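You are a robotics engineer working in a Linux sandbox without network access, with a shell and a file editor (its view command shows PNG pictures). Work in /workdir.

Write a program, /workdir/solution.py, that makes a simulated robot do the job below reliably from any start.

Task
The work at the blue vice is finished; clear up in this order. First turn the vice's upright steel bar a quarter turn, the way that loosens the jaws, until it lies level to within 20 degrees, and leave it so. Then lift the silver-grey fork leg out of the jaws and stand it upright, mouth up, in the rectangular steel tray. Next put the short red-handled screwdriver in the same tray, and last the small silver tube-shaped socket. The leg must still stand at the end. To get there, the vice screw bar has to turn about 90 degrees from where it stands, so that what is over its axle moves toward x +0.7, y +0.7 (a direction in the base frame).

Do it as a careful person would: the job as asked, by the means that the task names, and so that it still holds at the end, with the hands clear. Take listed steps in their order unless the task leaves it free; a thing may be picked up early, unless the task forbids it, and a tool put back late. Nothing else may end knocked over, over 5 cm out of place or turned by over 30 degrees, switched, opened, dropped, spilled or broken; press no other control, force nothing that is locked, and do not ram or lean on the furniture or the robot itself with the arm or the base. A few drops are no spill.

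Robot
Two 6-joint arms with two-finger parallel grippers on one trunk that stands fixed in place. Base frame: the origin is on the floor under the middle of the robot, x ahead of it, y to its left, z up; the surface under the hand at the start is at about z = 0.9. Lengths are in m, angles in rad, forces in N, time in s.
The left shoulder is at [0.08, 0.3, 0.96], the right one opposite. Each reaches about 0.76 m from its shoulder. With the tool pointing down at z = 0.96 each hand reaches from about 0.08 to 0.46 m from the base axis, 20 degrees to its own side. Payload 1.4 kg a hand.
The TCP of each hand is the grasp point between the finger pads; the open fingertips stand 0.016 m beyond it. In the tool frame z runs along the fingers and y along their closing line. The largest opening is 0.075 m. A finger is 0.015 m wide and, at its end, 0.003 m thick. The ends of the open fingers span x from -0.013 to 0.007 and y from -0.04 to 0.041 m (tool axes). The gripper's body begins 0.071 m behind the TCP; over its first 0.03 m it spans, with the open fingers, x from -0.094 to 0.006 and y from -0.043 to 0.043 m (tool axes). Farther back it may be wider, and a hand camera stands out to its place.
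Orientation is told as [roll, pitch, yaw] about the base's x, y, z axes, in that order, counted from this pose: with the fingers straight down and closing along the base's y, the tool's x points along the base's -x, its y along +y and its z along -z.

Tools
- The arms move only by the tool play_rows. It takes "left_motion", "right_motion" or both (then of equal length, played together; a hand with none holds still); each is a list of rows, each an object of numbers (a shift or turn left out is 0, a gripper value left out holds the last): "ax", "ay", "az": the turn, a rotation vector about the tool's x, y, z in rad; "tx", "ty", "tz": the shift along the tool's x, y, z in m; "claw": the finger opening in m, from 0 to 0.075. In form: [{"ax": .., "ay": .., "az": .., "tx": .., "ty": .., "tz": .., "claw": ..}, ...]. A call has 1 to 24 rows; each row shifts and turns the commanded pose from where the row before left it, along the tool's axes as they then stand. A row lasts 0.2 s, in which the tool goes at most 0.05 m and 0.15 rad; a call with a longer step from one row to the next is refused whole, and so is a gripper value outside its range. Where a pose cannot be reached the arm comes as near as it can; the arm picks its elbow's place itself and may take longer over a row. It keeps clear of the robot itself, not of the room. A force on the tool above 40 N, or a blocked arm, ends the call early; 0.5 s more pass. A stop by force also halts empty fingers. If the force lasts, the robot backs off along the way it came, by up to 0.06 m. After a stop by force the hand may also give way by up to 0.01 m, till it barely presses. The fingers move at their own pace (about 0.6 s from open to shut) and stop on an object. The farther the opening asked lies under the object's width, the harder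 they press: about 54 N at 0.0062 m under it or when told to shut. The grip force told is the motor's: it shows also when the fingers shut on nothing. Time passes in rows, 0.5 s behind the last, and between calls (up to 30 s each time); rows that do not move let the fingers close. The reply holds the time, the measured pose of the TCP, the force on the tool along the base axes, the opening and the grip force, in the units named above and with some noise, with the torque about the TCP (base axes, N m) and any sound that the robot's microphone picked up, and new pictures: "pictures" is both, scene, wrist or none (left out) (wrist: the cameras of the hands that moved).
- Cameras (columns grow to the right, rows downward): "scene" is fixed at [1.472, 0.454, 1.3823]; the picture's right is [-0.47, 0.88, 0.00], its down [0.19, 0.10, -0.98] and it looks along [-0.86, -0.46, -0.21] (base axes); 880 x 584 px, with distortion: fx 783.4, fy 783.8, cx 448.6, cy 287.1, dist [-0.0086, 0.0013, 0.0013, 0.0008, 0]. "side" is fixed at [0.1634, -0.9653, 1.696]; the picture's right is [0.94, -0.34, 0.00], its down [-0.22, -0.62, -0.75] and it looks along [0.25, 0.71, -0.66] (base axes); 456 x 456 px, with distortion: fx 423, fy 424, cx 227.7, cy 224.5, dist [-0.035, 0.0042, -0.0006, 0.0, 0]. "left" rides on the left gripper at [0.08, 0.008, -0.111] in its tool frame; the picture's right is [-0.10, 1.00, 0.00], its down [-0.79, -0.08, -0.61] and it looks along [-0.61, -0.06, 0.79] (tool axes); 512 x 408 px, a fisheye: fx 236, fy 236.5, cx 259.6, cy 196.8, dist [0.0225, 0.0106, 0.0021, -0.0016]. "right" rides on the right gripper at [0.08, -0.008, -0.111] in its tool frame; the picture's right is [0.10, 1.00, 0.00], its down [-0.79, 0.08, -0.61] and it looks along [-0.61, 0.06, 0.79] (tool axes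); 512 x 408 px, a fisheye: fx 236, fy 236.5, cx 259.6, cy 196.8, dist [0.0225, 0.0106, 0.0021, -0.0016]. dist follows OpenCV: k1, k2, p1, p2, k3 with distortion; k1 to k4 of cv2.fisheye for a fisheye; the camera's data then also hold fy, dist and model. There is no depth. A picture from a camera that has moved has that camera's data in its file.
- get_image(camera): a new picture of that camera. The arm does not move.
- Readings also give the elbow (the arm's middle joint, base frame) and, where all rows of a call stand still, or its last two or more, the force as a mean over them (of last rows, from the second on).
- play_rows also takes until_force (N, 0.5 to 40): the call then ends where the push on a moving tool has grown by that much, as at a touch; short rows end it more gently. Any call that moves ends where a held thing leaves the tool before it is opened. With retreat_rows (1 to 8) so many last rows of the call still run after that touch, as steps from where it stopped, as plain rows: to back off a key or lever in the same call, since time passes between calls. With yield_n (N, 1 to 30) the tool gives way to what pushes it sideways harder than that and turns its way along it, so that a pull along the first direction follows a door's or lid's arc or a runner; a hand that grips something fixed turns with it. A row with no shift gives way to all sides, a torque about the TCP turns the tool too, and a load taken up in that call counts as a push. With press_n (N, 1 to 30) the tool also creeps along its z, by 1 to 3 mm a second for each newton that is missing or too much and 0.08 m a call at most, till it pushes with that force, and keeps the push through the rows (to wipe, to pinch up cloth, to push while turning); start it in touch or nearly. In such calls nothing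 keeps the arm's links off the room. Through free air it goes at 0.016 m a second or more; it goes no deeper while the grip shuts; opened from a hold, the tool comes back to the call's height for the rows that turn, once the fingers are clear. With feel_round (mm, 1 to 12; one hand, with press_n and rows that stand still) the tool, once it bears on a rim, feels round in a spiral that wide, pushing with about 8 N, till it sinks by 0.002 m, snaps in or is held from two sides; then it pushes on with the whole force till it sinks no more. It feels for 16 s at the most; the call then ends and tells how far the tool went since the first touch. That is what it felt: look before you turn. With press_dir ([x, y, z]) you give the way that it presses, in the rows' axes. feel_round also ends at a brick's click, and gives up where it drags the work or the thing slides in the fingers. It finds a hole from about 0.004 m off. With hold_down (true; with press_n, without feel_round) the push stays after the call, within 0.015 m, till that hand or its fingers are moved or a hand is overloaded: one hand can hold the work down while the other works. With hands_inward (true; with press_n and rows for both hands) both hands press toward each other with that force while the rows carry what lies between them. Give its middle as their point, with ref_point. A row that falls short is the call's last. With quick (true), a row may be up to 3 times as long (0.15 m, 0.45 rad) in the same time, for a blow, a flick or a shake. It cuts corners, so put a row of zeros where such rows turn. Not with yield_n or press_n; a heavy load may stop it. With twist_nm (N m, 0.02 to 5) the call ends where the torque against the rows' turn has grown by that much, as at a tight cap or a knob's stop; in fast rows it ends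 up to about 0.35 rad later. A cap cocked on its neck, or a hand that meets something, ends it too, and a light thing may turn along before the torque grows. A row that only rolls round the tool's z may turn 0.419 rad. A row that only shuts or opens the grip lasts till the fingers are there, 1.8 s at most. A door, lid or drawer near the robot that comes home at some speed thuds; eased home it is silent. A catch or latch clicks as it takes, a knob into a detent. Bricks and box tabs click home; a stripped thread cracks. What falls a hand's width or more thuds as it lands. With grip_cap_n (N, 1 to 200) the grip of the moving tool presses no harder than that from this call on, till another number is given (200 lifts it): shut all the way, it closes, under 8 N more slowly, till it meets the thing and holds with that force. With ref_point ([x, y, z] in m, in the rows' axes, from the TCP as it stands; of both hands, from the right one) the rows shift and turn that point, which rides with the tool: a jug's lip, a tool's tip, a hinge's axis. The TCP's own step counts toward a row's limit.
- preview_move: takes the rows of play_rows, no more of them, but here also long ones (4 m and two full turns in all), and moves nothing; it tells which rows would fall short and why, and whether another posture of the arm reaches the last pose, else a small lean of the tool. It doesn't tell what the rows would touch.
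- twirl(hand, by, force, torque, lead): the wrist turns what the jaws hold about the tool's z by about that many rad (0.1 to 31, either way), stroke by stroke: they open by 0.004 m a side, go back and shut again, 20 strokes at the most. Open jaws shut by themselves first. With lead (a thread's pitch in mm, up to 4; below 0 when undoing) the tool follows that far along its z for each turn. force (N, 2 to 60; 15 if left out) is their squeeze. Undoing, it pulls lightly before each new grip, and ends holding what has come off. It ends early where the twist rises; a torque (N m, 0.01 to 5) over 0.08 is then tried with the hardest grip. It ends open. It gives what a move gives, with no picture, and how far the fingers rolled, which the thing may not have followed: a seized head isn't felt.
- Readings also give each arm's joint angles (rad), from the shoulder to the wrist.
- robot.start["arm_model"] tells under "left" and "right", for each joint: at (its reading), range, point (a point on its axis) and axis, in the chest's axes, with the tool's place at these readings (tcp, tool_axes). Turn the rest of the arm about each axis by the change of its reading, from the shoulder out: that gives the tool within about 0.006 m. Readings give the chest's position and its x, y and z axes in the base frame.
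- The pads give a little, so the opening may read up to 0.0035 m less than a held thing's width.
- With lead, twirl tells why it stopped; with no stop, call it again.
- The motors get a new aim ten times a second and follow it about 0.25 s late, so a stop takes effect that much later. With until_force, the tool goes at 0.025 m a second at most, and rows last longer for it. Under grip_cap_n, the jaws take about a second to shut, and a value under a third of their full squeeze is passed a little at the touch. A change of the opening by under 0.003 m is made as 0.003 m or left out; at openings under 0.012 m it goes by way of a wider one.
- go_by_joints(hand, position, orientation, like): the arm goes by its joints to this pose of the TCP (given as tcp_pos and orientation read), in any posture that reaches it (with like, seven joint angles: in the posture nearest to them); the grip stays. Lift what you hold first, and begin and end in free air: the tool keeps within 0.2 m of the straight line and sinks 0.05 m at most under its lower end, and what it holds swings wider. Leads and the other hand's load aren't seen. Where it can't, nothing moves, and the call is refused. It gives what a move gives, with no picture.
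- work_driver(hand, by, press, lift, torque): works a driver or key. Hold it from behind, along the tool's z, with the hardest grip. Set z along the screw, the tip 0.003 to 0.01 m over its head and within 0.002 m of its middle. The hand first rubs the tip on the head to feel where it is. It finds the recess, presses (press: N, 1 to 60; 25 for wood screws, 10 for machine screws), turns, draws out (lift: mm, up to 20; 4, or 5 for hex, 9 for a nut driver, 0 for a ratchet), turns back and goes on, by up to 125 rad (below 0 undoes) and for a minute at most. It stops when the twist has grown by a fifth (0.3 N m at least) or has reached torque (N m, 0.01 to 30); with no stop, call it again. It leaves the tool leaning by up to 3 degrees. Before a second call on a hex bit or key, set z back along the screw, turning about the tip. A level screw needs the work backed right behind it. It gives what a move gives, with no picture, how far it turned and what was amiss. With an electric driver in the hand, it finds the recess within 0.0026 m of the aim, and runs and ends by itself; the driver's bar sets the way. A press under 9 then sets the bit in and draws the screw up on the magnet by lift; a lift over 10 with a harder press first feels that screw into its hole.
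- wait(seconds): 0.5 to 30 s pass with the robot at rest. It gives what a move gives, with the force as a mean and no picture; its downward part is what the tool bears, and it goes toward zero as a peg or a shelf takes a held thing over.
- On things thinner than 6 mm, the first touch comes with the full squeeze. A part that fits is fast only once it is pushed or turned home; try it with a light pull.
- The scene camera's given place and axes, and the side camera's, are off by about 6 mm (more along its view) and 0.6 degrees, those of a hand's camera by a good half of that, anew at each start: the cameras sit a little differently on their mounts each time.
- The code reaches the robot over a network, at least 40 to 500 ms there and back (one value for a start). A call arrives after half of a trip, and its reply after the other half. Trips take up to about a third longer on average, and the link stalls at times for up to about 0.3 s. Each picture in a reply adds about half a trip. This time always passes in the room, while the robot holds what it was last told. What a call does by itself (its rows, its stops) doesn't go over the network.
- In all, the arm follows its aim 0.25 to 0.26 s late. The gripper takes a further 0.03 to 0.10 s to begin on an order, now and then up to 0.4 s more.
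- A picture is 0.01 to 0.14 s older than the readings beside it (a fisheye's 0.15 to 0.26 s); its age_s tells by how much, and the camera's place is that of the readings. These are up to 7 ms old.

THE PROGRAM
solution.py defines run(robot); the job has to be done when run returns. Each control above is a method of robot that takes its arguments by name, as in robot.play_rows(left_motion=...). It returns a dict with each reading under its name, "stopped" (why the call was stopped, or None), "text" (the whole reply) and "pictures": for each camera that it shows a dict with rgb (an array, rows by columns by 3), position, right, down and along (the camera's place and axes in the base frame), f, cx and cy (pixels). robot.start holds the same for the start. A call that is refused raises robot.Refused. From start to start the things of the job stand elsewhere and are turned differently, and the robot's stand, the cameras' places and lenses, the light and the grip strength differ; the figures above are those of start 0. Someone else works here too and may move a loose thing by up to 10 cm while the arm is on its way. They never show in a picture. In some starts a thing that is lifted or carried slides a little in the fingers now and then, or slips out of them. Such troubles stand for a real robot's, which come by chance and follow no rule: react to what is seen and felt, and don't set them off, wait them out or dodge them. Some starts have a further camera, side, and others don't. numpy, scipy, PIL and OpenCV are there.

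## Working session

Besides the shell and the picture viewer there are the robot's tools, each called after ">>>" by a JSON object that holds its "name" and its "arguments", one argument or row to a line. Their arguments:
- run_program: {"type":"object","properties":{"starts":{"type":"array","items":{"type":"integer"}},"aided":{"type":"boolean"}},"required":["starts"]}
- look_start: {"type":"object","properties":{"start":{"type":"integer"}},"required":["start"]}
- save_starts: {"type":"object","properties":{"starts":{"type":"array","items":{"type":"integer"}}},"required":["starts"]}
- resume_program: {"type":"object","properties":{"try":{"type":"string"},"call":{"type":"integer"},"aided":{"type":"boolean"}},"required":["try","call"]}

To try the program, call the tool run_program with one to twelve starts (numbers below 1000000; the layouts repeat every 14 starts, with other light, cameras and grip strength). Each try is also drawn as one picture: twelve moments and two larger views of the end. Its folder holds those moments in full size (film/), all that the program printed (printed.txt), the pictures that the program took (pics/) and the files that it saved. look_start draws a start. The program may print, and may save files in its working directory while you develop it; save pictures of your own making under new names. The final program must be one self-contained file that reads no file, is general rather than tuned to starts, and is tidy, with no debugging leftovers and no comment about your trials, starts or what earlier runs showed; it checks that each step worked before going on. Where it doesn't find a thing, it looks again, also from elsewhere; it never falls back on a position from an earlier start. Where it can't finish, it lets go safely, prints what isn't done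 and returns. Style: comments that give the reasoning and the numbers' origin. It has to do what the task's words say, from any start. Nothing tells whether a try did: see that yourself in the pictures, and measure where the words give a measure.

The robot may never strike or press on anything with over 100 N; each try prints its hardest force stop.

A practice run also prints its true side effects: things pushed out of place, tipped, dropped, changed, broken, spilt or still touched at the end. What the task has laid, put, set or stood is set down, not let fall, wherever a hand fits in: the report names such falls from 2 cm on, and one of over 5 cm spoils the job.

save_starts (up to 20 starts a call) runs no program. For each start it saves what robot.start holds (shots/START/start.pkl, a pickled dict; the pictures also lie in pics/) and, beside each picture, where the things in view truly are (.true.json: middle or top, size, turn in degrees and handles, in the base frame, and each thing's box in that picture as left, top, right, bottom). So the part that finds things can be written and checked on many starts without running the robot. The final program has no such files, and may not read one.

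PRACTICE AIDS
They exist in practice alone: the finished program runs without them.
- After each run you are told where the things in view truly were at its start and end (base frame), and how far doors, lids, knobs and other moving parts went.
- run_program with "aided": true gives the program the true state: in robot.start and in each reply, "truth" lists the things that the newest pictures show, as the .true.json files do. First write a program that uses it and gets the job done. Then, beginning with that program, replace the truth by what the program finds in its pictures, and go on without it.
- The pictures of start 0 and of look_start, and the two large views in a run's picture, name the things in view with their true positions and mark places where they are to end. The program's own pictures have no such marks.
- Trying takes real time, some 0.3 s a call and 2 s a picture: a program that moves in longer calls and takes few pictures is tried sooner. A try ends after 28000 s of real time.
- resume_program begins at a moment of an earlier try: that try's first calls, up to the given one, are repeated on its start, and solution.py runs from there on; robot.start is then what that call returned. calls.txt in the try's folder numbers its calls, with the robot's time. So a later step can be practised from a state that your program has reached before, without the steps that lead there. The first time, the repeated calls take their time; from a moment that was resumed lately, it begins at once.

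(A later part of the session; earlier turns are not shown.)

```bash
cd /workdir && cat src/b_vision.py src/c_arm.py
```

```text
# --------------------------------------------------------------------------------------- vision

def sample(image, pixels):
    """The image's values at sub-pixel places (cv2.remap wants them as a narrow 2-D block)."""
    flat = np.asarray(pixels, np.float32).reshape(-1, 2)
    block = np.resize(flat, (len(flat) // 256 + 1, 256, 2))
    values = cv2.remap(image, block[..., 0], block[..., 1], cv2.INTER_LINEAR,
                       borderMode=cv2.BORDER_REPLICATE)
    return values.reshape((-1,) + image.shape[2:])[:len(flat)].reshape(pixels.shape[:-1] + image.shape[2:])


CUES = ("blue", "grey", "red", "dark")


class Picture:
    """One camera picture with its lens and its colour cues."""

    def __init__(self, camera, data):
        self.camera = camera
        axes = np.array([data["right"], data["down"], data["along"]], float).T
        self.told_pose = Pose(data["position"], Rotation.from_matrix(axes).as_matrix())
        self.focal = np.array([data["f"], data.get("fy", data["f"])])
        self.centre = np.array([data["cx"], data["cy"]])
        self.dist = np.array(data.get("dist", np.zeros(5)), float)
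        self.fisheye = data.get("model") == "fisheye"
        self.rgb = cv2.GaussianBlur(np.asarray(data["rgb"], np.float32), (0, 0), 0.5)
        # Ratios of colours don't depend on the light; the 12 keeps grain in the dark harmless.
        # log(blue / red) is about -0.35 on the bench's wood, 0 on steel and over 0.6 on the vice.
        red, green, blue = np.log(cv2.GaussianBlur(self.rgb, (0, 0), 0.6) + 12).transpose(2, 0, 1)
        self.cues = np.dstack([np.clip((blue - red - 0.3) / 0.35, 0, 1),
                               np.clip((blue - red) / 0.35, -2, 0.6),
                               np.clip((red - green - 0.35) / 0.4, 0, 1),
                               -(red + green + blue) / 3])

    def project(self, points):
        """Pixels of points given in the camera's frame."""
        k = self.dist
        if self.fisheye:
            radius = norm(points[..., :2]) + 1e-12
            angle = np.arctan2(radius, points[..., 2])
            bent = angle * np.polyval(np.r_[k[3::-1], 1], angle ** 2)
            return points[..., :2] * (bent / radius)[..., None] * self.focal + self.centre
        x, y = np.moveaxis(np.clip(points[..., :2] / np.maximum(points[..., 2:], 1e-6), -1.2, 1.2), -1, 0)
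        r2 = x * x + y * y
        gain = 1 + r2 * (k[0] + r2 * (k[1] + r2 * k[4]))
        return np.stack([x * gain + 2 * k[2] * x * y + k[3] * (r2 + 2 * x * x),
                         y * gain + 2 * k[3] * x * y + k[2] * (r2 + 2 * y * y)], -1) * self.focal + self.centre

    def ray(self, pixel):
        """Direction of a pixel in the camera's frame: the projection, undone by iteration."""
        ideal = (np.asarray(pixel, float) - self.centre) / self.focal
        for _ in range(6):
            r = norm(ideal)
            ray = np.r_[ideal * np.sinc(r / np.pi), np.cos(r)] if self.fisheye else np.r_[ideal, 1]
            ideal = ideal + (pixel - self.project(ray)) / self.focal
        return unit(ray)

    def contains(self, pixels):
        inside = ((pixels > 4) & (pixels < np.array(self.rgb.shape[1::-1]) - 5)).all(-1)
        if self.fisheye:  # its image circle ends 65 degrees off the axis
            inside &= norm((pixels - self.centre) / self.focal) < 1.135
        return inside

    def blobs(self, cue):
        """Middle pixel and area of each patch of that colour, the largest first."""
        mask = (self.cues[..., CUES.index(cue)] > 0.5).astype(np.uint8)
        mask = cv2.morphologyEx(mask, cv2.MORPH_CLOSE, np.ones((5, 5), np.uint8))
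        _, _, stats, middles = cv2.connectedComponentsWithStats(mask)
        return sorted(zip(middles[1:], stats[1:, cv2.CC_STAT_AREA]), key=lambda blob: -blob[1])


class EdgeFit:
    """The twist that lays a shape's outline on the edges of a picture.

    prior is the twist's covariance and hidden tells which points of the room the camera can't see.
    share is the part of the visible outline that found its edge, count the number of those points.
    """

    def __init__(self, picture, camera, shape, pose, prior, hidden):
        self.picture, self.camera, self.shape, self.pose = picture, camera, shape, pose
        self.prior, self.hidden = prior, hidden
        self.twist, self.covariance = np.zeros(6), prior
        self.share, self.count, self.visible = 0.0, 0, 0
        # About a hundred points round the thing, but none closer than the blur of the lens.
        span = shape.size / norm(pose.outer(shape.middle) - camera.p) * picture.focal[0]
        self.spacing = np.clip(span / 50, 1.5, 5.0)
        self.widest = np.clip(span / 12, 1.5, 6.0)
        if self.trace(2 * self.spacing):
            self.search()
            for radius in (min(self.widest + 1, 4), min(self.widest + 1, 3), 2.5, 2):
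                self.share, self.count = 0.0, 0
                if self.trace(self.spacing):
                    self.refine(radius)

    def pixels(self, twist, points):
        return self.picture.project((self.camera.inverse() @ self.pose.nudged(twist)).outer(points))

    def trace(self, spacing):
        """Work out the visible outline at the present twist; False if there is next to none."""
        pose = self.pose.nudged(self.twist)
        eye = pose.inner(self.camera.p)
        points, normals, inside, outside = self.shape.outline(eye, spacing / self.picture.focal[0])
        keep = self.picture.contains(self.pixels(self.twist, points)) & ~self.hidden(pose.outer(points))
        self.visible = keep.sum()
        if self.visible < 8:
            return False
        self.points, normals, inside, outside = points[keep], normals[keep], inside[keep], outside[keep]
        self.at = self.pixels(self.twist, self.points)
        self.across = unit(self.pixels(self.twist, self.points + 1e-4 * normals) - self.at)
        # The cue that should fall off across each edge; all zero where only a contrast is expected.
        self.expect = (inside[:, None] == CUES) * 1.0
        self.expect[outside == "blue"] = [-1, 0, 0, 0]
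        return True

    def evidence(self, step):
        """How well the step of the cues from inside to outside agrees with the expected one."""
        return np.where(self.expect.any(1), np.clip((step * self.expect).sum(-1), -1, 1),
                        np.minimum(np.abs(step).sum(-1), 0.5))

    def search(self):
        """Try random twists from the prior, then ever closer to the best ones on ever finer edges."""
        rng = np.random.default_rng(0)
        root = np.linalg.cholesky(self.prior)
        best, spread = np.zeros((1, 6)), 1.0
        for scale, tries in zip(np.geomspace(self.widest, 1.2, 5), (1200, 500, 400, 300, 300)):
            draws = best[rng.integers(len(best), size=tries)] + spread * rng.normal(size=(tries, 6))
            draws[:len(best)] = best
            twists = draws @ root.T
            turned = self.points @ (Rotation.from_rotvec(twists[:, 3:]).as_matrix() @ self.pose.R).transpose(0, 2, 1)
            at = self.picture.project(self.camera.inner(turned + self.pose.p + twists[:, None, :3]))
            cues = cv2.GaussianBlur(self.picture.cues, (0, 0), 0.6 * scale)
            step = sample(cues, at - scale * self.across) - sample(cues, at + scale * self.across)
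            score = (self.evidence(step) * self.picture.contains(at)).sum(1) - 0.2 * (draws ** 2).sum(1)
            best, spread = draws[np.argsort(-score)[:12]], spread * 0.45
        self.twist = root @ best[0]

    def find_edges(self, radius):
        """The best edge within radius px across each outline point, and how clear it is (0 to 1)."""
        offsets = np.arange(-radius - 2, radius + 2.01, 0.5)
        line = self.at[:, None] + offsets[:, None] * self.across[:, None]
        along = self.across[:, None, ::-1] * [-1.2, 1.2]
        rgb, cues = (np.mean([sample(image, line + k * along) for k in (-1, 0, 1)], axis=0)
                     for image in (self.picture.rgb, self.picture.cues))
        contrast = 2 * norm(rgb[:, 6:-2] - rgb[:, 2:-6]) / (rgb[:, 6:-2] + rgb[:, 2:-6] + 60).mean(2)
        agrees = self.evidence((cues[:, :-8] - cues[:, 8:]).swapaxes(0, 1)).T
        agrees = np.where(self.expect.any(1)[:, None], np.clip(agrees / 0.35, 0, 1.3), 0.8)
        offsets = offsets[5:-5]
        before, here, after = contrast[:, :-2], contrast[:, 1:-1], contrast[:, 2:]
        clear = ((here >= before) & (here > after)) * np.minimum(here / 0.25, 1) * agrees[:, 1:-1]
        pick = np.arange(len(clear)), (clear * np.exp(-(offsets / radius) ** 2)).argmax(1)
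        peak = 0.25 * (before - after)[pick] / np.minimum((before - 2 * here + after)[pick], -1e-6)
        found = self.at + (offsets[pick[1]] + np.clip(peak, -0.5, 0.5))[:, None] * self.across
        return found, np.minimum(clear[pick], 1) * (clear[pick] > 0.3)

    def refine(self, radius):
        """Least squares on the distances to the found edges, with outliers weighted down."""
        found, clear = self.find_edges(radius)

        def misses(twist):
            return ((self.pixels(twist, self.points) - found) * self.across).sum(1)

        stiffness = np.linalg.inv(self.prior)
        for _ in range(4):
            miss = misses(self.twist)
            slopes = np.array([misses(self.twist + 1e-5 * e) - miss for e in np.eye(6)]) / 1e-5
            # An edge is good to 0.5 px, but neighbours err alike, so each counts as 1.5 px.
            weights = clear / (1 + (miss / (0.3 * radius)) ** 2) / 1.5 ** 2
            self.covariance = np.linalg.inv((slopes * weights) @ slopes.T + stiffness)
            self.twist = self.twist - self.covariance @ (slopes @ (weights * miss) + stiffness @ self.twist)
        self.agreeing = (clear > 0) & (np.abs(misses(self.twist)) < 1)
        self.count = self.agreeing.sum()
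        self.share = self.count / self.visible


# ----------------------------------------------------------------------------------- kinematics

JOINTS = [0, 1, 3, 4, 5, 6]  # the third of the seven told joints is fixed


class Chain:
    """One arm's kinematics, from robot.start["arm_model"]."""

    def __init__(self, start, side):
        model = start["arm_model"][side]
        chest = Pose(start["chest position"], Rotation.from_matrix(np.transpose(start["chest axes"])).as_matrix())
        self.zero = np.array(model["at"])[JOINTS]
        self.low, self.high = np.array(model["range"])[JOINTS].T
        self.points = chest.outer(np.array(model["point"])[JOINTS])
        self.axes = unit(np.array(model["axis"])[JOINTS] @ chest.R.T)
        self.tool = chest @ Pose(model["tcp"], Rotation.from_matrix(np.transpose(model["tool_axes"])).as_matrix())

    def forward(self, q):
        """The tool's pose, a point on each joint's axis, and the tool's twist per joint angle."""
        p, R = np.zeros(3), np.eye(3)
        points, axes = np.empty((6, 3)), np.empty((6, 3))
        for i in range(6):
            points[i], axes[i] = p + R @ self.points[i], R @ self.axes[i]
            R = R @ turn(self.axes[i] * (q[i] - self.zero[i]))
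            p = points[i] - R @ self.points[i]
        tool = Pose(p, R) @ self.tool
        return tool, points, np.c_[np.cross(axes, tool.p - points), axes].T

    def solve(self, pose, q, offsets, margin=0.04):
        """Joint readings near q that give this pose, margin rad inside their ranges, or None."""
        scale = np.array([1, 1, 1, 0.2, 0.2, 0.2])  # a rad weighs as much as the hand is long
        for _ in range(40):
            tool, _, slopes = self.forward(q + offsets)
            miss, slopes = tool.twist_to(pose) * scale, slopes * scale[:, None]
            if norm(miss) < 2e-4:
                return q
            step = np.linalg.solve(slopes.T @ slopes + 1e-4 * np.eye(6), slopes.T @ miss)
            q = np.clip(q + step * min(1, 0.4 / np.abs(step).max()), self.low + margin, self.high - margin)
        return None

    def balls(self, q, opening):
        """Centres and radii of balls that cover fingers, palm, wrist, camera and both links."""
        tool, points, _ = self.forward(q)
        hand = [(x, s * (opening / 2 + y), z, r) for s in (-1, 1) for x, y, z, r in FINGER_BALLS] + HAND_BALLS
        hand = np.array(hand)
        links = np.r_[np.linspace(points[1], points[2], 6), np.linspace(points[2], points[3], 7)]
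        return np.r_[tool.outer(hand[:, :3]), links], np.r_[hand[:, 3], np.full(len(links), 0.045)]


# (x, y, z, radius) in the tool's frame, from the gripper's data; a finger's y counts from its pad.
FINGER_BALLS = [(-0.001, 0.002, 0.009, 0.009), (-0.003, 0.003, -0.004, 0.011), (-0.007, 0.005, -0.020, 0.015),
                (-0.012, 0.012, -0.043, 0.022), (-0.040, 0.012, -0.048, 0.022), (-0.070, 0.012, -0.055, 0.020)]
HAND_BALLS = ([(x, y, -0.080, 0.025) for x in (-0.016, -0.072) for y in (-0.028, 0, 0.028)]
              + [(-0.044, 0, -0.120, 0.034), (-0.044, 0, -0.166, 0.040), (-0.100, 0, -0.166, 0.040),
                 (-0.044, 0, -0.205, 0.042), (0.030, 0, -0.122, 0.010), (0.058, 0, -0.122, 0.010),
                 (0.090, 0, -0.122, 0.020)])


# --------------------------------------------------------------------------------------- belief

def spread(shift, angle):
    """Standard deviations of a twist; each of the two may be one number or three."""
    return np.r_[np.broadcast_to(shift, 3), np.broadcast_to(angle, 3)]


class Belief:
    """One Kalman filter over the errors of all frames: hands, cameras and things.

    A frame rides on a parent (or on the room) at a nominal pose, which its six errors correct.
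    A hand's nominal pose comes from its joint readings, corrected by the joints' offsets.
    """

    # Wrist joints are read some 2 degrees off, the big ones under 1, and the arm's foot 7 mm.
    ARM_ERRORS = np.r_[np.array([0.8, 0.8, 0.8, 2.2, 2.2, 2.2]) * DEG, [0.008] * 3]
    # What is left over changes with the posture.
    POSTURE_ERROR = spread(0.0025, 0.35 * DEG)
    # A fit's own bias: the solid models are simpler than the things.
    FIT_ERROR = spread(0.0006, 0.12 * DEG)

    def __init__(self):
        self.x, self.P = np.zeros(0), np.zeros((0, 0))
        self.slots, self.frames, self.arms = {}, {}, {}

    def __getitem__(self, name):
        return self.x[self.slots[name]]

    def snapshot(self):
        return self.x.copy(), self.P.copy(), dict(self.slots), dict(self.frames)

    def restore(self, snapshot):
        self.x, self.P, self.slots, self.frames = (part.copy() for part in snapshot)

    def forget(self, name, sigma):
        """Start these errors afresh at zero, unrelated to all others."""
        if name not in self.slots:
            self.slots[name] = slice(len(self.x), len(self.x) + len(sigma))
            self.x, self.P = np.pad(self.x, (0, len(sigma))), np.pad(self.P, (0, len(sigma)))
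        self.fade(name, 0.0, sigma)

    def fade(self, name, kept, sigma):
        """Keep only a part of these errors; the rest is drawn anew."""
        slot = self.slots[name]
        self.x[slot] *= kept
        self.P[slot] *= kept
        self.P[:, slot] *= kept
        self.loosen(name, sigma * np.sqrt(1 - kept ** 2))

    def loosen(self, name, sigma):
        self.P[self.slots[name], self.slots[name]] += np.diag(np.square(sigma))

    def add_arm(self, arm):
        self.arms[arm.side] = arm
        self.forget(arm.side + " arm", self.ARM_ERRORS)
        self.forget(arm.side, self.POSTURE_ERROR)

    def place(self, name, pose, sigma, parent=None):
        self.frames[name] = parent, pose
        self.forget(name, sigma)

    def pose(self, name):
        if name in self.arms:
            return self.arms[name].true_pose(self.arms[name].q)
        parent, nominal = self.frames[name]
        return self.pose(parent) @ nominal.nudged(self[name]) if parent else nominal.nudged(self[name])

    def slopes(self, name, point):
        """The twist of a frame about a point, per unit of each error."""
        slopes = np.zeros((6, len(self.x)))
        slopes[:, self.slots[name]] = np.eye(6)
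        parent = None if name in self.arms else self.frames[name][0]
        if name in self.arms:
            arm = self.arms[name]
            slopes[:, self.slots[name + " arm"]] = np.c_[arm.chain.forward(arm.q)[2], np.eye(6, 3)]
        elif parent:
            slopes = np.kron(np.eye(2), self.pose(parent).R) @ slopes
        slopes = lever(point - self.pose(name).p) @ slopes
        return slopes + self.slopes(parent, point) if parent else slopes

    def relative(self, name, camera):
        """Slopes and covariance of the twist of a frame as a camera sees it."""
        point = self.pose(name).p
        slopes = self.slopes(name, point) - self.slopes(camera, point)
        return slopes, slopes @ self.P @ slopes.T + np.diag(self.FIT_ERROR ** 2)

    def update(self, name, camera, fit):
        """Share a fit's twist out among all the errors that could have caused it."""
        slopes, prior = self.relative(name, camera)
        gain = self.P @ slopes.T @ np.linalg.inv(prior)
        self.x += gain @ fit.twist
        self.P -= gain @ (prior - fit.covariance) @ gain.T
```

```bash
cd /workdir && cat src/d_sight.py
```

```text
# ------------------------------------------------------------------------------- finding things

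SHAPES = {"vice": VICE, "bar": BAR, "leg": LEG, "tray": TRAY, "screwdriver": DRIVER, "socket": SOCKET}
REST_HEIGHT = {"screwdriver": 0.012, "socket": 0.016}  # of their middles
# A fit is trusted when this share of the visible outline, and this many points, lie on edges.
TRUSTED = {"vice": (0.55, 30), "bar": (0.45, 14), "leg": (0.55, 20), "tray": (0.6, 35),
           "screwdriver": (0.55, 20), "socket": (0.5, 20)}


def beyond_rim(points):
    """How far points in the tray's frame lie outside its outline, seen from above (inside: < 0)."""
    corner = np.abs(points[..., :2]) - (TRAY_RIM - TRAY_CORNER)
    return norm(np.maximum(corner, 0)) + np.minimum(corner.max(-1), 0) - TRAY_CORNER


def on_bench(shift, yaw):
    """Standard deviations of a thing that rests on the level bench."""
    return spread((shift, shift, 0.0007), (0.15 * DEG, 0.15 * DEG, yaw))


class Sight:
    """Takes pictures and feeds what they show into the belief."""

    def __init__(self, robot, belief):
        self.robot, self.belief = robot, belief
        self.fixed = [camera for camera in ("scene", "side") if camera in robot.start["pictures"]]

    def take(self, camera):
        if camera in self.fixed:
            reply = self.robot.get_image(camera=camera)
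        else:
            reply = self.belief.arms[camera].rest(pictures="wrist")
        return self.register(Picture(camera, reply["pictures"][camera]))

    def register(self, picture):
        """Give the picture's camera its frame, with the mounting errors that the robot's data tell."""
        name, arm = picture.camera + " camera", self.belief.arms.get(picture.camera)
        if name not in self.belief.frames:
            self.belief.forget(name, spread(0.0035, 0.45 * DEG) if arm else spread(0.007, 0.6 * DEG))
        if arm:
            self.belief.frames[name] = arm.side, arm.chain.forward(arm.q)[0].inverse() @ picture.told_pose
        else:
            self.belief.frames[name] = None, picture.told_pose
        return picture

    def camera(self, picture):
        return self.belief.pose(picture.camera + " camera")

    def hidden(self, picture, points, name):
        """Which points lie behind an arm or a large thing, other than the one that is looked at."""
        eye = self.camera(picture).p
        reach, rays = norm(points - eye), unit(points - eye)
        hidden = np.zeros(len(points), bool)
        for arm in self.belief.arms.values():
            for centre, radius in zip(*arm.balls(arm.q)):
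                if norm(centre - eye) > radius + 0.025:  # the others are the camera itself
                    along = rays @ (centre - eye)
                    hidden |= (along > 0) & (along < reach) & (norm(centre - eye) ** 2 - along ** 2 < radius ** 2)
        for other in {"vice", "leg", "tray"} & set(self.belief.frames) - {name}:
            shape, pose = SHAPES[other], self.belief.pose(other)
            aside = norm(np.cross(rays, pose.outer(shape.middle) - eye))
            near = np.flatnonzero((aside < shape.size / 2) & ~hidden)
            if other == "tray":  # it is open at the top
                near = near[beyond_rim(pose.inner(points[near])) > 0]
            hidden[near] = shape.cast(pose.inner(eye), (points[near] - eye) @ pose.R).min(0) < 0.99
        return hidden

    def fit(self, picture, name):
        prior = self.belief.relative(name, picture.camera + " camera")[1]
        fit = EdgeFit(picture, self.camera(picture), SHAPES[name], self.belief.pose(name), prior,
                      lambda points: self.hidden(picture, points, name))
        share, count = TRUSTED[name]
        # 30 is far beyond chance for a chi-square of six degrees of freedom.
        fit.trusted = fit.share >= share and fit.count >= count and fit.twist @ np.linalg.solve(prior, fit.twist) < 30
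        return fit

    def track(self, picture, name):
        """Fit a thing where it is believed to be, and learn from the fit if it can be trusted."""
        fit = self.fit(picture, name)
        if fit.trusted:
            self.belief.update(name, picture.camera + " camera", fit)
        return fit

    def calibrate(self, picture):
        """Fix a hand camera's mount by its own open fingers, if they stand out from what is behind."""
        side, hand = picture.camera, self.belief.pose(picture.camera)
        fit = EdgeFit(picture, self.camera(picture), FINGERS, hand, self.belief.relative(side, side + " camera")[1],
                      lambda points: hand.inner(points)[:, 2] < -0.03)  # the model's cut is no edge
        if fit.share > 0.7:
            self.belief.update(side, side + " camera", fit)
        return fit.share > 0.7

    def discover(self, pictures, name):
        """Search whole pictures for a thing; if one shows it, its old place is forgotten."""
        guesses = {"vice": self.guess_vice, "tray": self.guess_tray,
                   "screwdriver": self.guess_driver, "socket": self.guess_socket}[name]
        before, found = self.belief.snapshot(), []
        for picture in pictures:
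            for point, yaw, sigma in list(guesses(picture)):
                height = self.floor_at(point) + REST_HEIGHT[name] if name in REST_HEIGHT else BENCH
                pose = Pose([point[0], point[1], height], turn([0, 0, yaw]))
                self.belief.place(name, pose, sigma)
                if name == "vice":
                    self.furnish_vice()
                fits = [self.track(picture, name)]
                if fits[0].trusted:
                    # The other pictures vote too; clutter alone gives a share of some 0.4.
                    fits += [self.track(other, name) for other in pictures if other is not picture]
                    votes = sum((fit.share - 0.4) * np.sqrt(fit.visible) for fit in fits if fit.visible >= 15)
                    found.append((votes, self.belief.snapshot()))
                self.belief.restore(before)
        votes, after = max(found, key=lambda entry: entry[0], default=(0, None))
        if votes > 0:
            self.belief.restore(after)
        return votes > 0

    def furnish_vice(self):
        """The bar stands upright on its axle and the leg is clamped about the jaws' middle."""
        self.belief.place("bar", Pose(AXLE), spread((0.001, 0.0003, 0.0003), (5 * DEG, 0.001, 0.001)), "vice")
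        self.belief.place("leg", Pose((SLIDE_TOP + GRIP_HEIGHT) * UP),
                          spread((0.0005, 0.002, 0.001), (0.3 * DEG, 0.1 * DEG, 0.1 * DEG)), "vice")

    def on_open_bench(self, points):
        """The vice is bolted to the bench's front left corner; the arms reach 0.9 m at the most."""
        local = self.belief.pose("vice").inner(points)
        return (local[..., 0] > 0) & (local[..., 1] < -0.09) & (norm(points[..., :2]) < 0.95)

    def floor_at(self, point):
        """Height of what a thing rests on there: the tray's floor or the bench."""
        return BENCH + FLOOR_HEIGHT * self.in_tray(point)

    def in_tray(self, point):
        """Whether a point is over the tray, inside its 10 mm wide rim."""
        return "tray" in self.belief.frames and beyond_rim(self.belief.pose("tray").inner(point)) < -0.01

    def patches(self, picture, cue, height, areas):
        """Places at this height over the bench of colour patches whose area (m2) is in that range."""
        camera = self.camera(picture)
        for pixel, area in picture.blobs(cue):
            ray = camera.R @ picture.ray(pixel)
            reach = (BENCH + height - camera.p[2]) / min(ray[2], -1e-3)
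            point = camera.p + reach * ray
            if areas[0] < area * (reach / picture.focal[0]) ** 2 < areas[1] and norm(point[:2]) < 1.0:
                yield point

    def guess_vice(self, picture):
        """A large blue patch, with the bar turned anyhow toward the robot."""
        for point in self.patches(picture, "blue", 0.07, (0.004, 0.05)):
            for yaw in np.arange(-80, 81, 20) * DEG:
                origin = point - turn([0, 0, yaw]) @ [0.035, 0, 0]  # most of the blue is behind the jaws
                yield origin, yaw, on_bench(0.025, 9 * DEG)

    def guess_driver(self, picture):
        """A red patch as large as the handle is from its end or its side, turned any way."""
        for point in self.patches(picture, "red", 0.012, (0.0002, 0.0022)):
            if self.on_open_bench(point):
                for yaw in np.arange(0, 360, 30) * DEG:
                    yield point, yaw, on_bench(0.006, 13 * DEG)

    def plan_view(self, picture, name, cell):
        """The picture laid flat at the height of the tray's rim, which is the socket's too.

        Gives the places, how much greyer and darker than the wood they look, and which are seen.
        """
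        vice, camera = self.belief.pose("vice"), self.camera(picture)
        x, y = np.meshgrid(np.arange(-0.06, 0.5, cell), np.arange(-0.95, 0.2, cell), indexing="ij")
        points = vice.outer(np.dstack([x, y, np.full_like(x, RIM_HEIGHT)]))
        pixels = picture.project(camera.inner(points))
        seen = picture.contains(pixels)
        seen[seen] = ~self.hidden(picture, points[seen], name)
        cues = sample(picture.cues, pixels)
        wood = np.percentile(cues[seen, 1], 20) if seen.any() else 0  # the least grey in sight
        return points, cues[..., 1] - np.float32(wood), cues[..., 3], seen.astype(np.float32)

    def guess_tray(self, picture):
        """The places where a grey rectangle of the tray's size stands out best from the wood."""
        cell = 0.006
        points, grey, _, seen = self.plan_view(picture, "tray", cell)
        grey = (np.clip(grey / 0.7, 0, 1) - 0.6) * seen
        grid = np.dstack(np.meshgrid(*[np.arange(-32, 33) * cell] * 2, indexing="ij"))
        peaks = []
        for yaw in np.arange(0, 180, 10) * DEG:
            beyond = beyond_rim(grid @ turn([0, 0, yaw])[:2, :2])
            within, rim, around = beyond < 0, np.abs(beyond + 0.012) < 0.012, np.abs(beyond - 0.012) < 0.012
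            kernel = rim / rim.sum() + 0.5 * within / within.sum() - around / around.sum()
            score = cv2.filter2D(grey, -1, kernel, borderType=cv2.BORDER_CONSTANT)
            peaks.append((score.max(), np.unravel_index(score.argmax(), score.shape), yaw))
        for score, index, yaw in sorted(peaks, reverse=True)[:3]:
            if score > 0.3:
                yield points[index], self.belief.pose("vice").yaw + yaw, on_bench(0.012, 5 * DEG)

    def guess_socket(self, picture):
        """Small spots that are greyer or darker than nearly all that lies 2 cm round them."""
        points, grey, dark, seen = self.plan_view(picture, "socket", 0.003)
        spot = cv2.blur(grey + 0.7 * dark, (4, 4))
        ring = [np.roll(spot, np.round([7 * np.cos(a), 7 * np.sin(a)]).astype(int), (0, 1))
                for a in np.arange(12) * 30 * DEG]
        score = (spot - np.sort(ring, axis=0)[-4]) * cv2.erode(seen, np.ones((7, 7), np.uint8))
        score[~self.on_open_bench(points)] = 0
        peaks = np.argwhere((score == cv2.dilate(score, np.ones((9, 9), np.uint8))) & (score > 0.3))
        for index in sorted(map(tuple, peaks), key=lambda index: -score[index])[:5]:
            yield points[index], 0.0, on_bench(0.004, 0.01)
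```

```bash
cd /workdir && cat src/e_motion.py src/f_job.py dbg.py
```

```text
# --------------------------------------------------------------------------------------- motion

OPEN = 0.075
STRAIGHT_ELBOW = 0.24  # the elbow's reading with the arm stretched out
FAST, SLOW, CREEP = 0.035, 0.012, 0.004  # m per row of 0.2 s; a row turns 3.5 rad per m of that


class Arm:
    """One arm: its readings, the pose that it was last told, and moves in true coordinates."""

    def __init__(self, robot, side, belief):
        self.robot, self.side, self.belief = robot, side, belief
        self.chain = Chain(robot.start, side)
        self.foot = self.chain.points[0]
        belief.add_arm(self)
        self.q = np.array(robot.start[side + "_joint angles"])[JOINTS]
        self.read(robot.start)
        self.aim = self.reading
        self.trim = np.zeros(6)  # added to every aim, to bear a load on the soft joints

    def read(self, reply):
        q = np.array(reply[self.side + "_joint angles"])[JOINTS]
        # The posture's error is a new one after about a radian of the joints' travel.
        self.belief.fade(self.side, np.exp(-norm(q - self.q)), Belief.POSTURE_ERROR)
        self.q = q
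        axes = Rotation.from_euler("xyz", reply[self.side + "_orientation"]).as_matrix() @ TOOL_DOWN
        self.reading = Pose(reply[self.side + "_tcp_pos"], axes)
        self.opening = reply[self.side + "_grip_width"]
        self.force = np.array(reply[self.side + "_force"])

    @property
    def pose(self):
        return self.true_pose(self.q)

    def true_pose(self, q):
        errors = self.belief[self.side + " arm"]
        return self.chain.forward(q + errors[:6])[0].shifted(errors[6:]).nudged(self.belief[self.side])

    def balls(self, q, opening=None):
        errors = self.belief[self.side + " arm"]
        centres, radii = self.chain.balls(q + errors[:6], self.opening if opening is None else opening)
        return centres + errors[6:] + self.belief[self.side][:3], radii

    def joints_for(self, pose, near=None, bend=0.1):
        """Readings at which the tool truly has this pose with the elbow bent so much, or None."""
        errors = self.belief[self.side + " arm"]
        if near is None:  # a middling posture, facing the target
            near = np.array([-bearing(pose.p - self.foot), 0.3, 1.4, 0.3, np.pi / 2, 0.0])
        q = self.chain.solve(pose.nudged(-self.belief[self.side]).shifted(-errors[6:]), near, errors[:6])
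        return q if q is not None and q[2] > STRAIGHT_ELBOW + bend else None

    def line(self, poses, start=None):
        """Joint path along straight lines through these poses, or None if it leaves the reach."""
        path = [self.q if start is None else start]
        here = self.true_pose(path[0])
        for pose in poses:
            twist = here.twist_to(pose)
            steps = int(max(norm(twist[:3]) / 0.02, norm(twist[3:]) / 0.1)) + 1
            for step in range(1, steps + 1):
                path.append(self.joints_for(here.nudged(twist * step / steps), path[-1]))
                if path[-1] is None:
                    return None
            here = pose
        return path

    def follow(self, path, speed, **options):
        """Play a joint path, easing in and out so that the soft arm doesn't swing."""
        if path is None:
            raise GiveUp(f"the {self.side} arm can't reach where it has to go")
        poses = [self.chain.forward(q)[0] for q in path]
        twists = np.array([a.twist_to(b) for a, b in zip(poses, poses[1:])])
        marks = np.r_[0, np.cumsum(np.maximum(norm(twists[:, :3]), norm(twists[:, 3:]) / 3.5) + 1e-9)]
        count = int(marks[-1] / speed) + 3
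        steps = np.minimum(np.minimum(np.arange(count) + 1, count - np.arange(count)), 3)
        along = np.cumsum(steps) / steps.sum()
        joints = np.transpose([np.interp(along * marks[-1], marks, column) for column in np.transpose(path)])
        # The last aim lies a little off the path's beginning; that gap is closed on the way.
        gap = poses[0].nudged(self.trim).twist_to(self.aim)
        return self.play([self.chain.forward(q)[0].nudged(self.trim + gap * (1 - share))
                          for q, share in zip(joints, along)], **options)

    def move(self, *poses, speed=SLOW, **options):
        return self.follow(self.line(poses), speed, **options)

    def play(self, aims, claw=None, **options):
        """Send these aims as rows; False if the robot stopped or fell short on the way."""
        for first in range(0, len(aims), 24):
            rows = []
            for aim in aims[first:first + 24]:
                step = (self.aim.twist_to(aim).reshape(2, 3) @ self.aim.R).ravel()
                rows.append(dict(zip(("tx", "ty", "tz", "ax", "ay", "az"), map(float, step))))
                if claw is not None:
                    rows[-1]["claw"] = float(claw)
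                self.aim = aim
            self.reply = self.robot.play_rows(**{self.side + "_motion": rows}, **options)
            self.read(self.reply)
            if self.reply["stopped"] or any("out of reach" in key for key in self.reply):
                self.aim = self.reading.nudged(self.trim)
                return False
        return True

    def rest(self, **options):
        """Stand still till the readings do too, so that a picture belongs to them."""
        for _ in range(4):
            before = self.reading
            self.play([self.aim], **options)
            if norm(before.twist_to(self.reading) * [1, 1, 1, 0.2, 0.2, 0.2]) < 0.002:
                break
        return self.reply

    def settle(self, pose, within=0.002):
        """Friction leaves the tool short of its aim: aim past by what is missing, a few times."""
        for _ in range(3):
            miss = self.pose.twist_to(pose)
            if norm(miss[:3]) < within and norm(miss[3:]) < 1.2 * DEG:
                break
            miss *= min(1, 0.015 / norm(miss[:3]), 0.08 / norm(miss[3:]))
            self.play([self.aim.nudged(miss / 2), self.aim.nudged(miss), self.aim.nudged(miss)])

    def grip(self, opening, **options):
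        self.play([self.aim], claw=opening, **options)


# -------------------------------------------------------------------------------------- the job

LEVEL = 90 * DEG


class Job:
    def __init__(self, robot):
        self.belief = Belief()
        self.arms = [Arm(robot, side, self.belief) for side in ("left", "right")]
        self.sight = Sight(robot, self.belief)
        self.cameras = self.sight.fixed + [arm.side for arm in self.arms]

    def where(self, name):
        return self.belief.pose(name)

    # ---- looking

    def look(self, cameras):
        """Take pictures and refine all that is known; gives them, and the fits by thing."""
        pictures = [self.sight.take(camera) for camera in cameras]
        fits = {name: [] for name in SHAPES}
        for picture in pictures:
            arm = self.belief.arms.get(picture.camera)
            if arm and arm.opening > OPEN - 0.001:
                self.sight.calibrate(picture)
            for name in SHAPES:
                if name in self.belief.frames:
                    fits[name].append(self.sight.track(picture, name))
        return pictures, fits

    # ---- keeping clear

    def clearance(self, arm, path, ignore=(), opening=None):
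        """The least gap between the arm and the bench or any known thing along a joint path."""
        balls = [arm.balls(q, opening) for q in path]
        centres, radii = (np.concatenate(part) for part in zip(*balls))
        if "vice" not in self.belief.frames:
            return np.inf
        local = self.where("vice").inner(centres)
        gaps = [np.hypot(np.maximum(-local[:, 0], 0), np.maximum(local[:, 2], 0))] if "bench" not in ignore else []
        for name in set(SHAPES) & set(self.belief.frames) - set(ignore):
            local = self.where(name).inner(centres)
            if name == "tray":  # its wall, 26 mm from the floor's edge to the rim's
                gaps.append(np.hypot(np.maximum(np.abs(beyond_rim(local) + 0.011) - 0.011, 0),
                                     np.maximum(local[:, 2] - RIM_HEIGHT, 0)))
            else:
                gaps.append(SHAPES[name].distance(local))
        return (np.array(gaps) - radii).min()

    def drawn_back(self, arm, heading, tilt=35 * DEG):
        """A pose close to the arm's own foot, well above the bench and short of the vice."""
        way = np.array([np.cos(heading), np.sin(heading), 0])
        return Pose(arm.foot * [1, 1, 0] + 0.19 * way + (BENCH + 0.2) * UP, tool_axes(heading, tilt))

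    def travel(self, arm, pose, claw=None):
        """Go to a pose by the joints: straight if that is clear, else by way of the arm's foot."""
        goal = arm.joints_for(pose)
        if goal is None:
            raise GiveUp(f"the {arm.side} arm can't reach where it has to go")
        out, back = (arm.joints_for(self.drawn_back(arm, -q[0])) for q in (arm.q, goal))
        routes = []
        for stops in ([], [out], [back], [out, back]):
            stops = [arm.q] + stops + [goal]
            path = np.concatenate([np.linspace(a, b, int(np.abs(b - a).max() / 0.04) + 2)
                                   for a, b in zip(stops, stops[1:])])
            routes.append((min(self.clearance(arm, path, opening=OPEN), 0.03) - 0.002 * len(stops), path))
        if not arm.follow(max(routes, key=lambda route: route[0])[1], FAST, claw=claw):
            raise GiveUp(f"the {arm.side} arm was stopped on its way")

    def watch(self, arm, point):
        """Draw the arm back with its camera toward a point."""
        self.travel(arm, self.drawn_back(arm, np.clip(bearing(point - arm.foot), -0.9, 0.9)), OPEN)

    # ---- getting ready

    def get_ready(self):
        for arm in self.arms:
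            # The hands may start low in front of the bench: back first, then up.
            heading = bearing(arm.pose.p - arm.foot)
            back = self.drawn_back(arm, heading)
            low = Pose([back.p[0], back.p[1], arm.pose.p[2] + 0.02], arm.pose.R)
            arm.move(low, Pose([back.p[0], back.p[1], max(low.p[2], BENCH + 0.1)], low.R), speed=FAST)
            self.travel(arm, self.drawn_back(arm, 0.0), OPEN)
        pictures, _ = self.look(self.cameras)
        for name in ("vice", "tray", "screwdriver", "socket"):
            if not self.sight.discover(pictures, name):
                raise GiveUp(f"no {name}")
        for picture in pictures:
            for name in ("leg", "bar"):
                self.sight.track(picture, name)

    # ---- the bar

    def bar_angle(self):
        """How far the bar's upper end has gone from upright toward the vice's left."""
        way = self.where("bar").R[:, 2] @ self.where("vice").R
        return np.arctan2(way[1], way[2])

    def pusher(self, angle, sense, heading, tilt, gap=0.0):
        """The tool's pose with the shut fingers against the bar, 60 mm from the axle."""
        along = np.array([0, np.sin(angle), np.cos(angle)])
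        ahead = sense * np.array([0, np.cos(angle), -np.sin(angle)])
        touch = 0.012 + 0.007 * abs(np.sin(angle))  # from the TCP to the bar's middle: side, then underside
        return self.where("vice") @ Pose(AXLE + [0.004, 0, 0] + 0.060 * along - (touch + gap) * ahead,
                                         tool_axes(heading, tilt))

    def loosen_vice(self):
        vice = self.where("vice")
        arm = min(self.arms, key=lambda arm: abs(vice.inner(arm.foot)[1]))
        heading, tilt = bearing(vice.inner(vice.outer(AXLE)) - vice.inner(arm.foot)), 50 * DEG
        near = self.pusher(0, 1, heading, tilt, 0.02)
        away = near.shifted(-0.05 * near.R[:, 2])
        self.travel(arm, away)
        self.look([arm.side])
        arm.grip(0)
        arm.move(self.pusher(0, 1, heading, tilt, 0.02))
        for a in range(0, 90, 15):
            arm.move(*[self.pusher(b * DEG, 1, heading, tilt) for b in (a + 5, a + 10, a + 15)], speed=CREEP)
            self.robot_probe()
        arm.move(arm.pose.shifted(0.02 * UP), arm.pose.shifted(0.02 * UP - 0.07 * arm.pose.R[:, 2]))
        self.belief.place("bar", Pose(AXLE, turn([-LEVEL, 0, 0])), spread((0.001, 0.0003, 0.0003), (12 * DEG, 0.001, 0.001)), "vice")
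        self.look(self.cameras)
        print(self.bar_angle() / DEG)

    def robot_probe(self):
        self.sight.robot.get_image(camera="side")


def run(robot):
    job = Job(robot)
    try:
        job.get_ready()
        job.loosen_vice()
    except (GiveUp, robot.Refused) as why:
        print("Not done:", why)


# ---------------------------------------------------------------- development wrapper (not in the final file)
import pickle as _pk, time as _time, traceback as _tb
np.set_printoptions(precision=1, suppress=True, linewidth=200)
_LOG = open('dbg.txt', 'w'); _REC = []; _S = dict(n=0, job=None, truth={})
_TN = {'fork leg': 'leg', 'small steel tray': 'tray', 'red screwdriver': 'screwdriver', '16 mm socket': 'socket', 'vice screw bar': 'bar'}
def _log(*a): print(*a, file=_LOG, flush=True)
def _strip(r):
    r = dict(r); r['pictures'] = {c: dict(p, rgb=cv2.imencode('.png', p['rgb'])[1]) for c, p in (r.get('pictures') or {}).items()}; return r
class _Robot:
    def __init__(s, robot): s._r = robot; s.start = robot.start; s.Refused = robot.Refused; _REC.append(('start', {}, _strip(robot.start)))
    def __getattr__(s, name):
        def call(**kw):
            r = getattr(s._r, name)(**kw); _S['n'] += 1; _REC.append((name, kw, _strip(r)))
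            if name == 'play_rows':
                side = 'left' if 'left_motion' in kw else 'right'; rows = kw[side + '_motion']; arm = _S['job'].belief.arms[side]
                rd = Pose(r[side + '_tcp_pos'], Rotation.from_euler('xyz', r[side + '_orientation']).as_matrix() @ TOOL_DOWN); lag = rd.twist_to(arm.aim)
                import sys; f = sys._getframe(2); st = []
                while f and len(st) < 4: st.append(f.f_code.co_name); f = f.f_back
                extra = {k: v for k, v in r.items() if not k.startswith(('left_', 'right_', 'chest')) and k not in ('text', 'time', 'pictures', 'truth', 'stopped')}
                _log('%3d t%.1f %s %s n%d' % (_S['n'], r['time'], side[0], '<'.join(st), len(rows)), 'p', rd.p * 1000, 'lag', lag[:3] * 1000, lag[3:] / DEG, 'F', np.array(r[side + '_force']),
                     'w %.1f/%.0f' % (r[side + '_grip_width'] * 1000, r[side + '_finger_force']), 'el %.2f' % r[side + '_joint angles'][3], {k: v for k, v in kw.items() if 'motion' not in k} or '', r['stopped'] or '', extra or '')
            if r.get('pictures') and r.get('truth'):
                o = []
                for t in r['truth']:
                    if t['name'] in _TN and 'top' not in t:
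                        v = (t['now'] - 2250,) if 'now' in t else (*[round(1000 * c) for c in t['centre']], t['yaw'], t['tilt'])
                        if _S['truth'].get(t['name']) != v: o.append('%s %s' % (_TN[t['name']], v)); _S['truth'][t['name']] = v
                if o: _log('      TRUTH', '; '.join(o))
            return r
        return call
def _est(job):
    o = []
    for n, off in (('vice', [0, 0, 0]), ('leg', [0, 0, .162 - GRIP_HEIGHT]), ('tray', [0, 0, .016]), ('screwdriver', [.027, 0, 0]), ('socket', [0, 0, 0])):
        if n in job.belief.frames: p = job.where(n); o.append('%s %s y%.0f t%.1f' % (n[:4], (p.outer(off) * 1000).round(0), p.yaw / DEG, p.lean / DEG))
    return '; '.join(o)
def _draw(p, fits):
    s = 2 if p.fisheye or p.camera == 'side' else 1.2
    im = cv2.resize((255 * (np.clip(p.rgb[..., ::-1], 0, 255) / 255) ** .8).astype(np.uint8), None, fx=s, fy=s, interpolation=cv2.INTER_CUBIC)
    for f in fits:
        if f.visible >= 8 and hasattr(f, 'agreeing') and len(f.agreeing) == len(f.points):
            for a, g in zip(f.pixels(f.twist, f.points), f.agreeing):
                cv2.circle(im, tuple((((a + .5) * s - .5) * 16).astype(int)), 16, ((0, 255, 0) if f.trusted else (0, 255, 255)) if g else (0, 0, 255), -1, cv2.LINE_AA, 4)
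    return im[::-1, ::-1] if p.fisheye else im
def _wrap(cls, name, after):
    f = getattr(cls, name)
    def g(self, *a, **k):
        r = f(self, *a, **k); after(self, r, *a, **k); return r
    g.__name__ = name; setattr(cls, name, g)
def _after_look(job, r, *a, **k):
    for p in r[0]:
        fs = [(n, f) for n, l in r[1].items() for f in l if f.picture is p]
        _log('      look', p.camera, ' | '.join('%s%s %.2f/%d d%.1f' % (n[:4], '' if f.trusted else '*', f.share, f.visible, norm(f.twist[:3]) * 1000) for n, f in fs if f.visible >= 8))
        cv2.imwrite('v%03d_%s.jpg' % (_S['n'], p.camera), _draw(p, [f for _, f in fs]))
    _log('      EST', _est(job))
_wrap(Job, 'look', _after_look)
_wrap(Sight, 'discover', lambda s, r, pics, name, *a: _log('      discover', name, [p.camera for p in pics], r, _est(_S['job'])))
_init = Job.__init__
def _init2(self, robot): _S['job'] = self; _init(self, robot)
Job.__init__ = _init2
_run = run
def run(robot):
    t0 = _time.process_time()
    try: _run(_Robot(robot))
    except Exception: _log(_tb.format_exc()); print(_tb.format_exc()[-600:])
    _log('END cpu %.0f' % (_time.process_time() - t0), _est(_S['job'])); _pk.dump(_REC, open('rec.pkl', 'wb'))
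```

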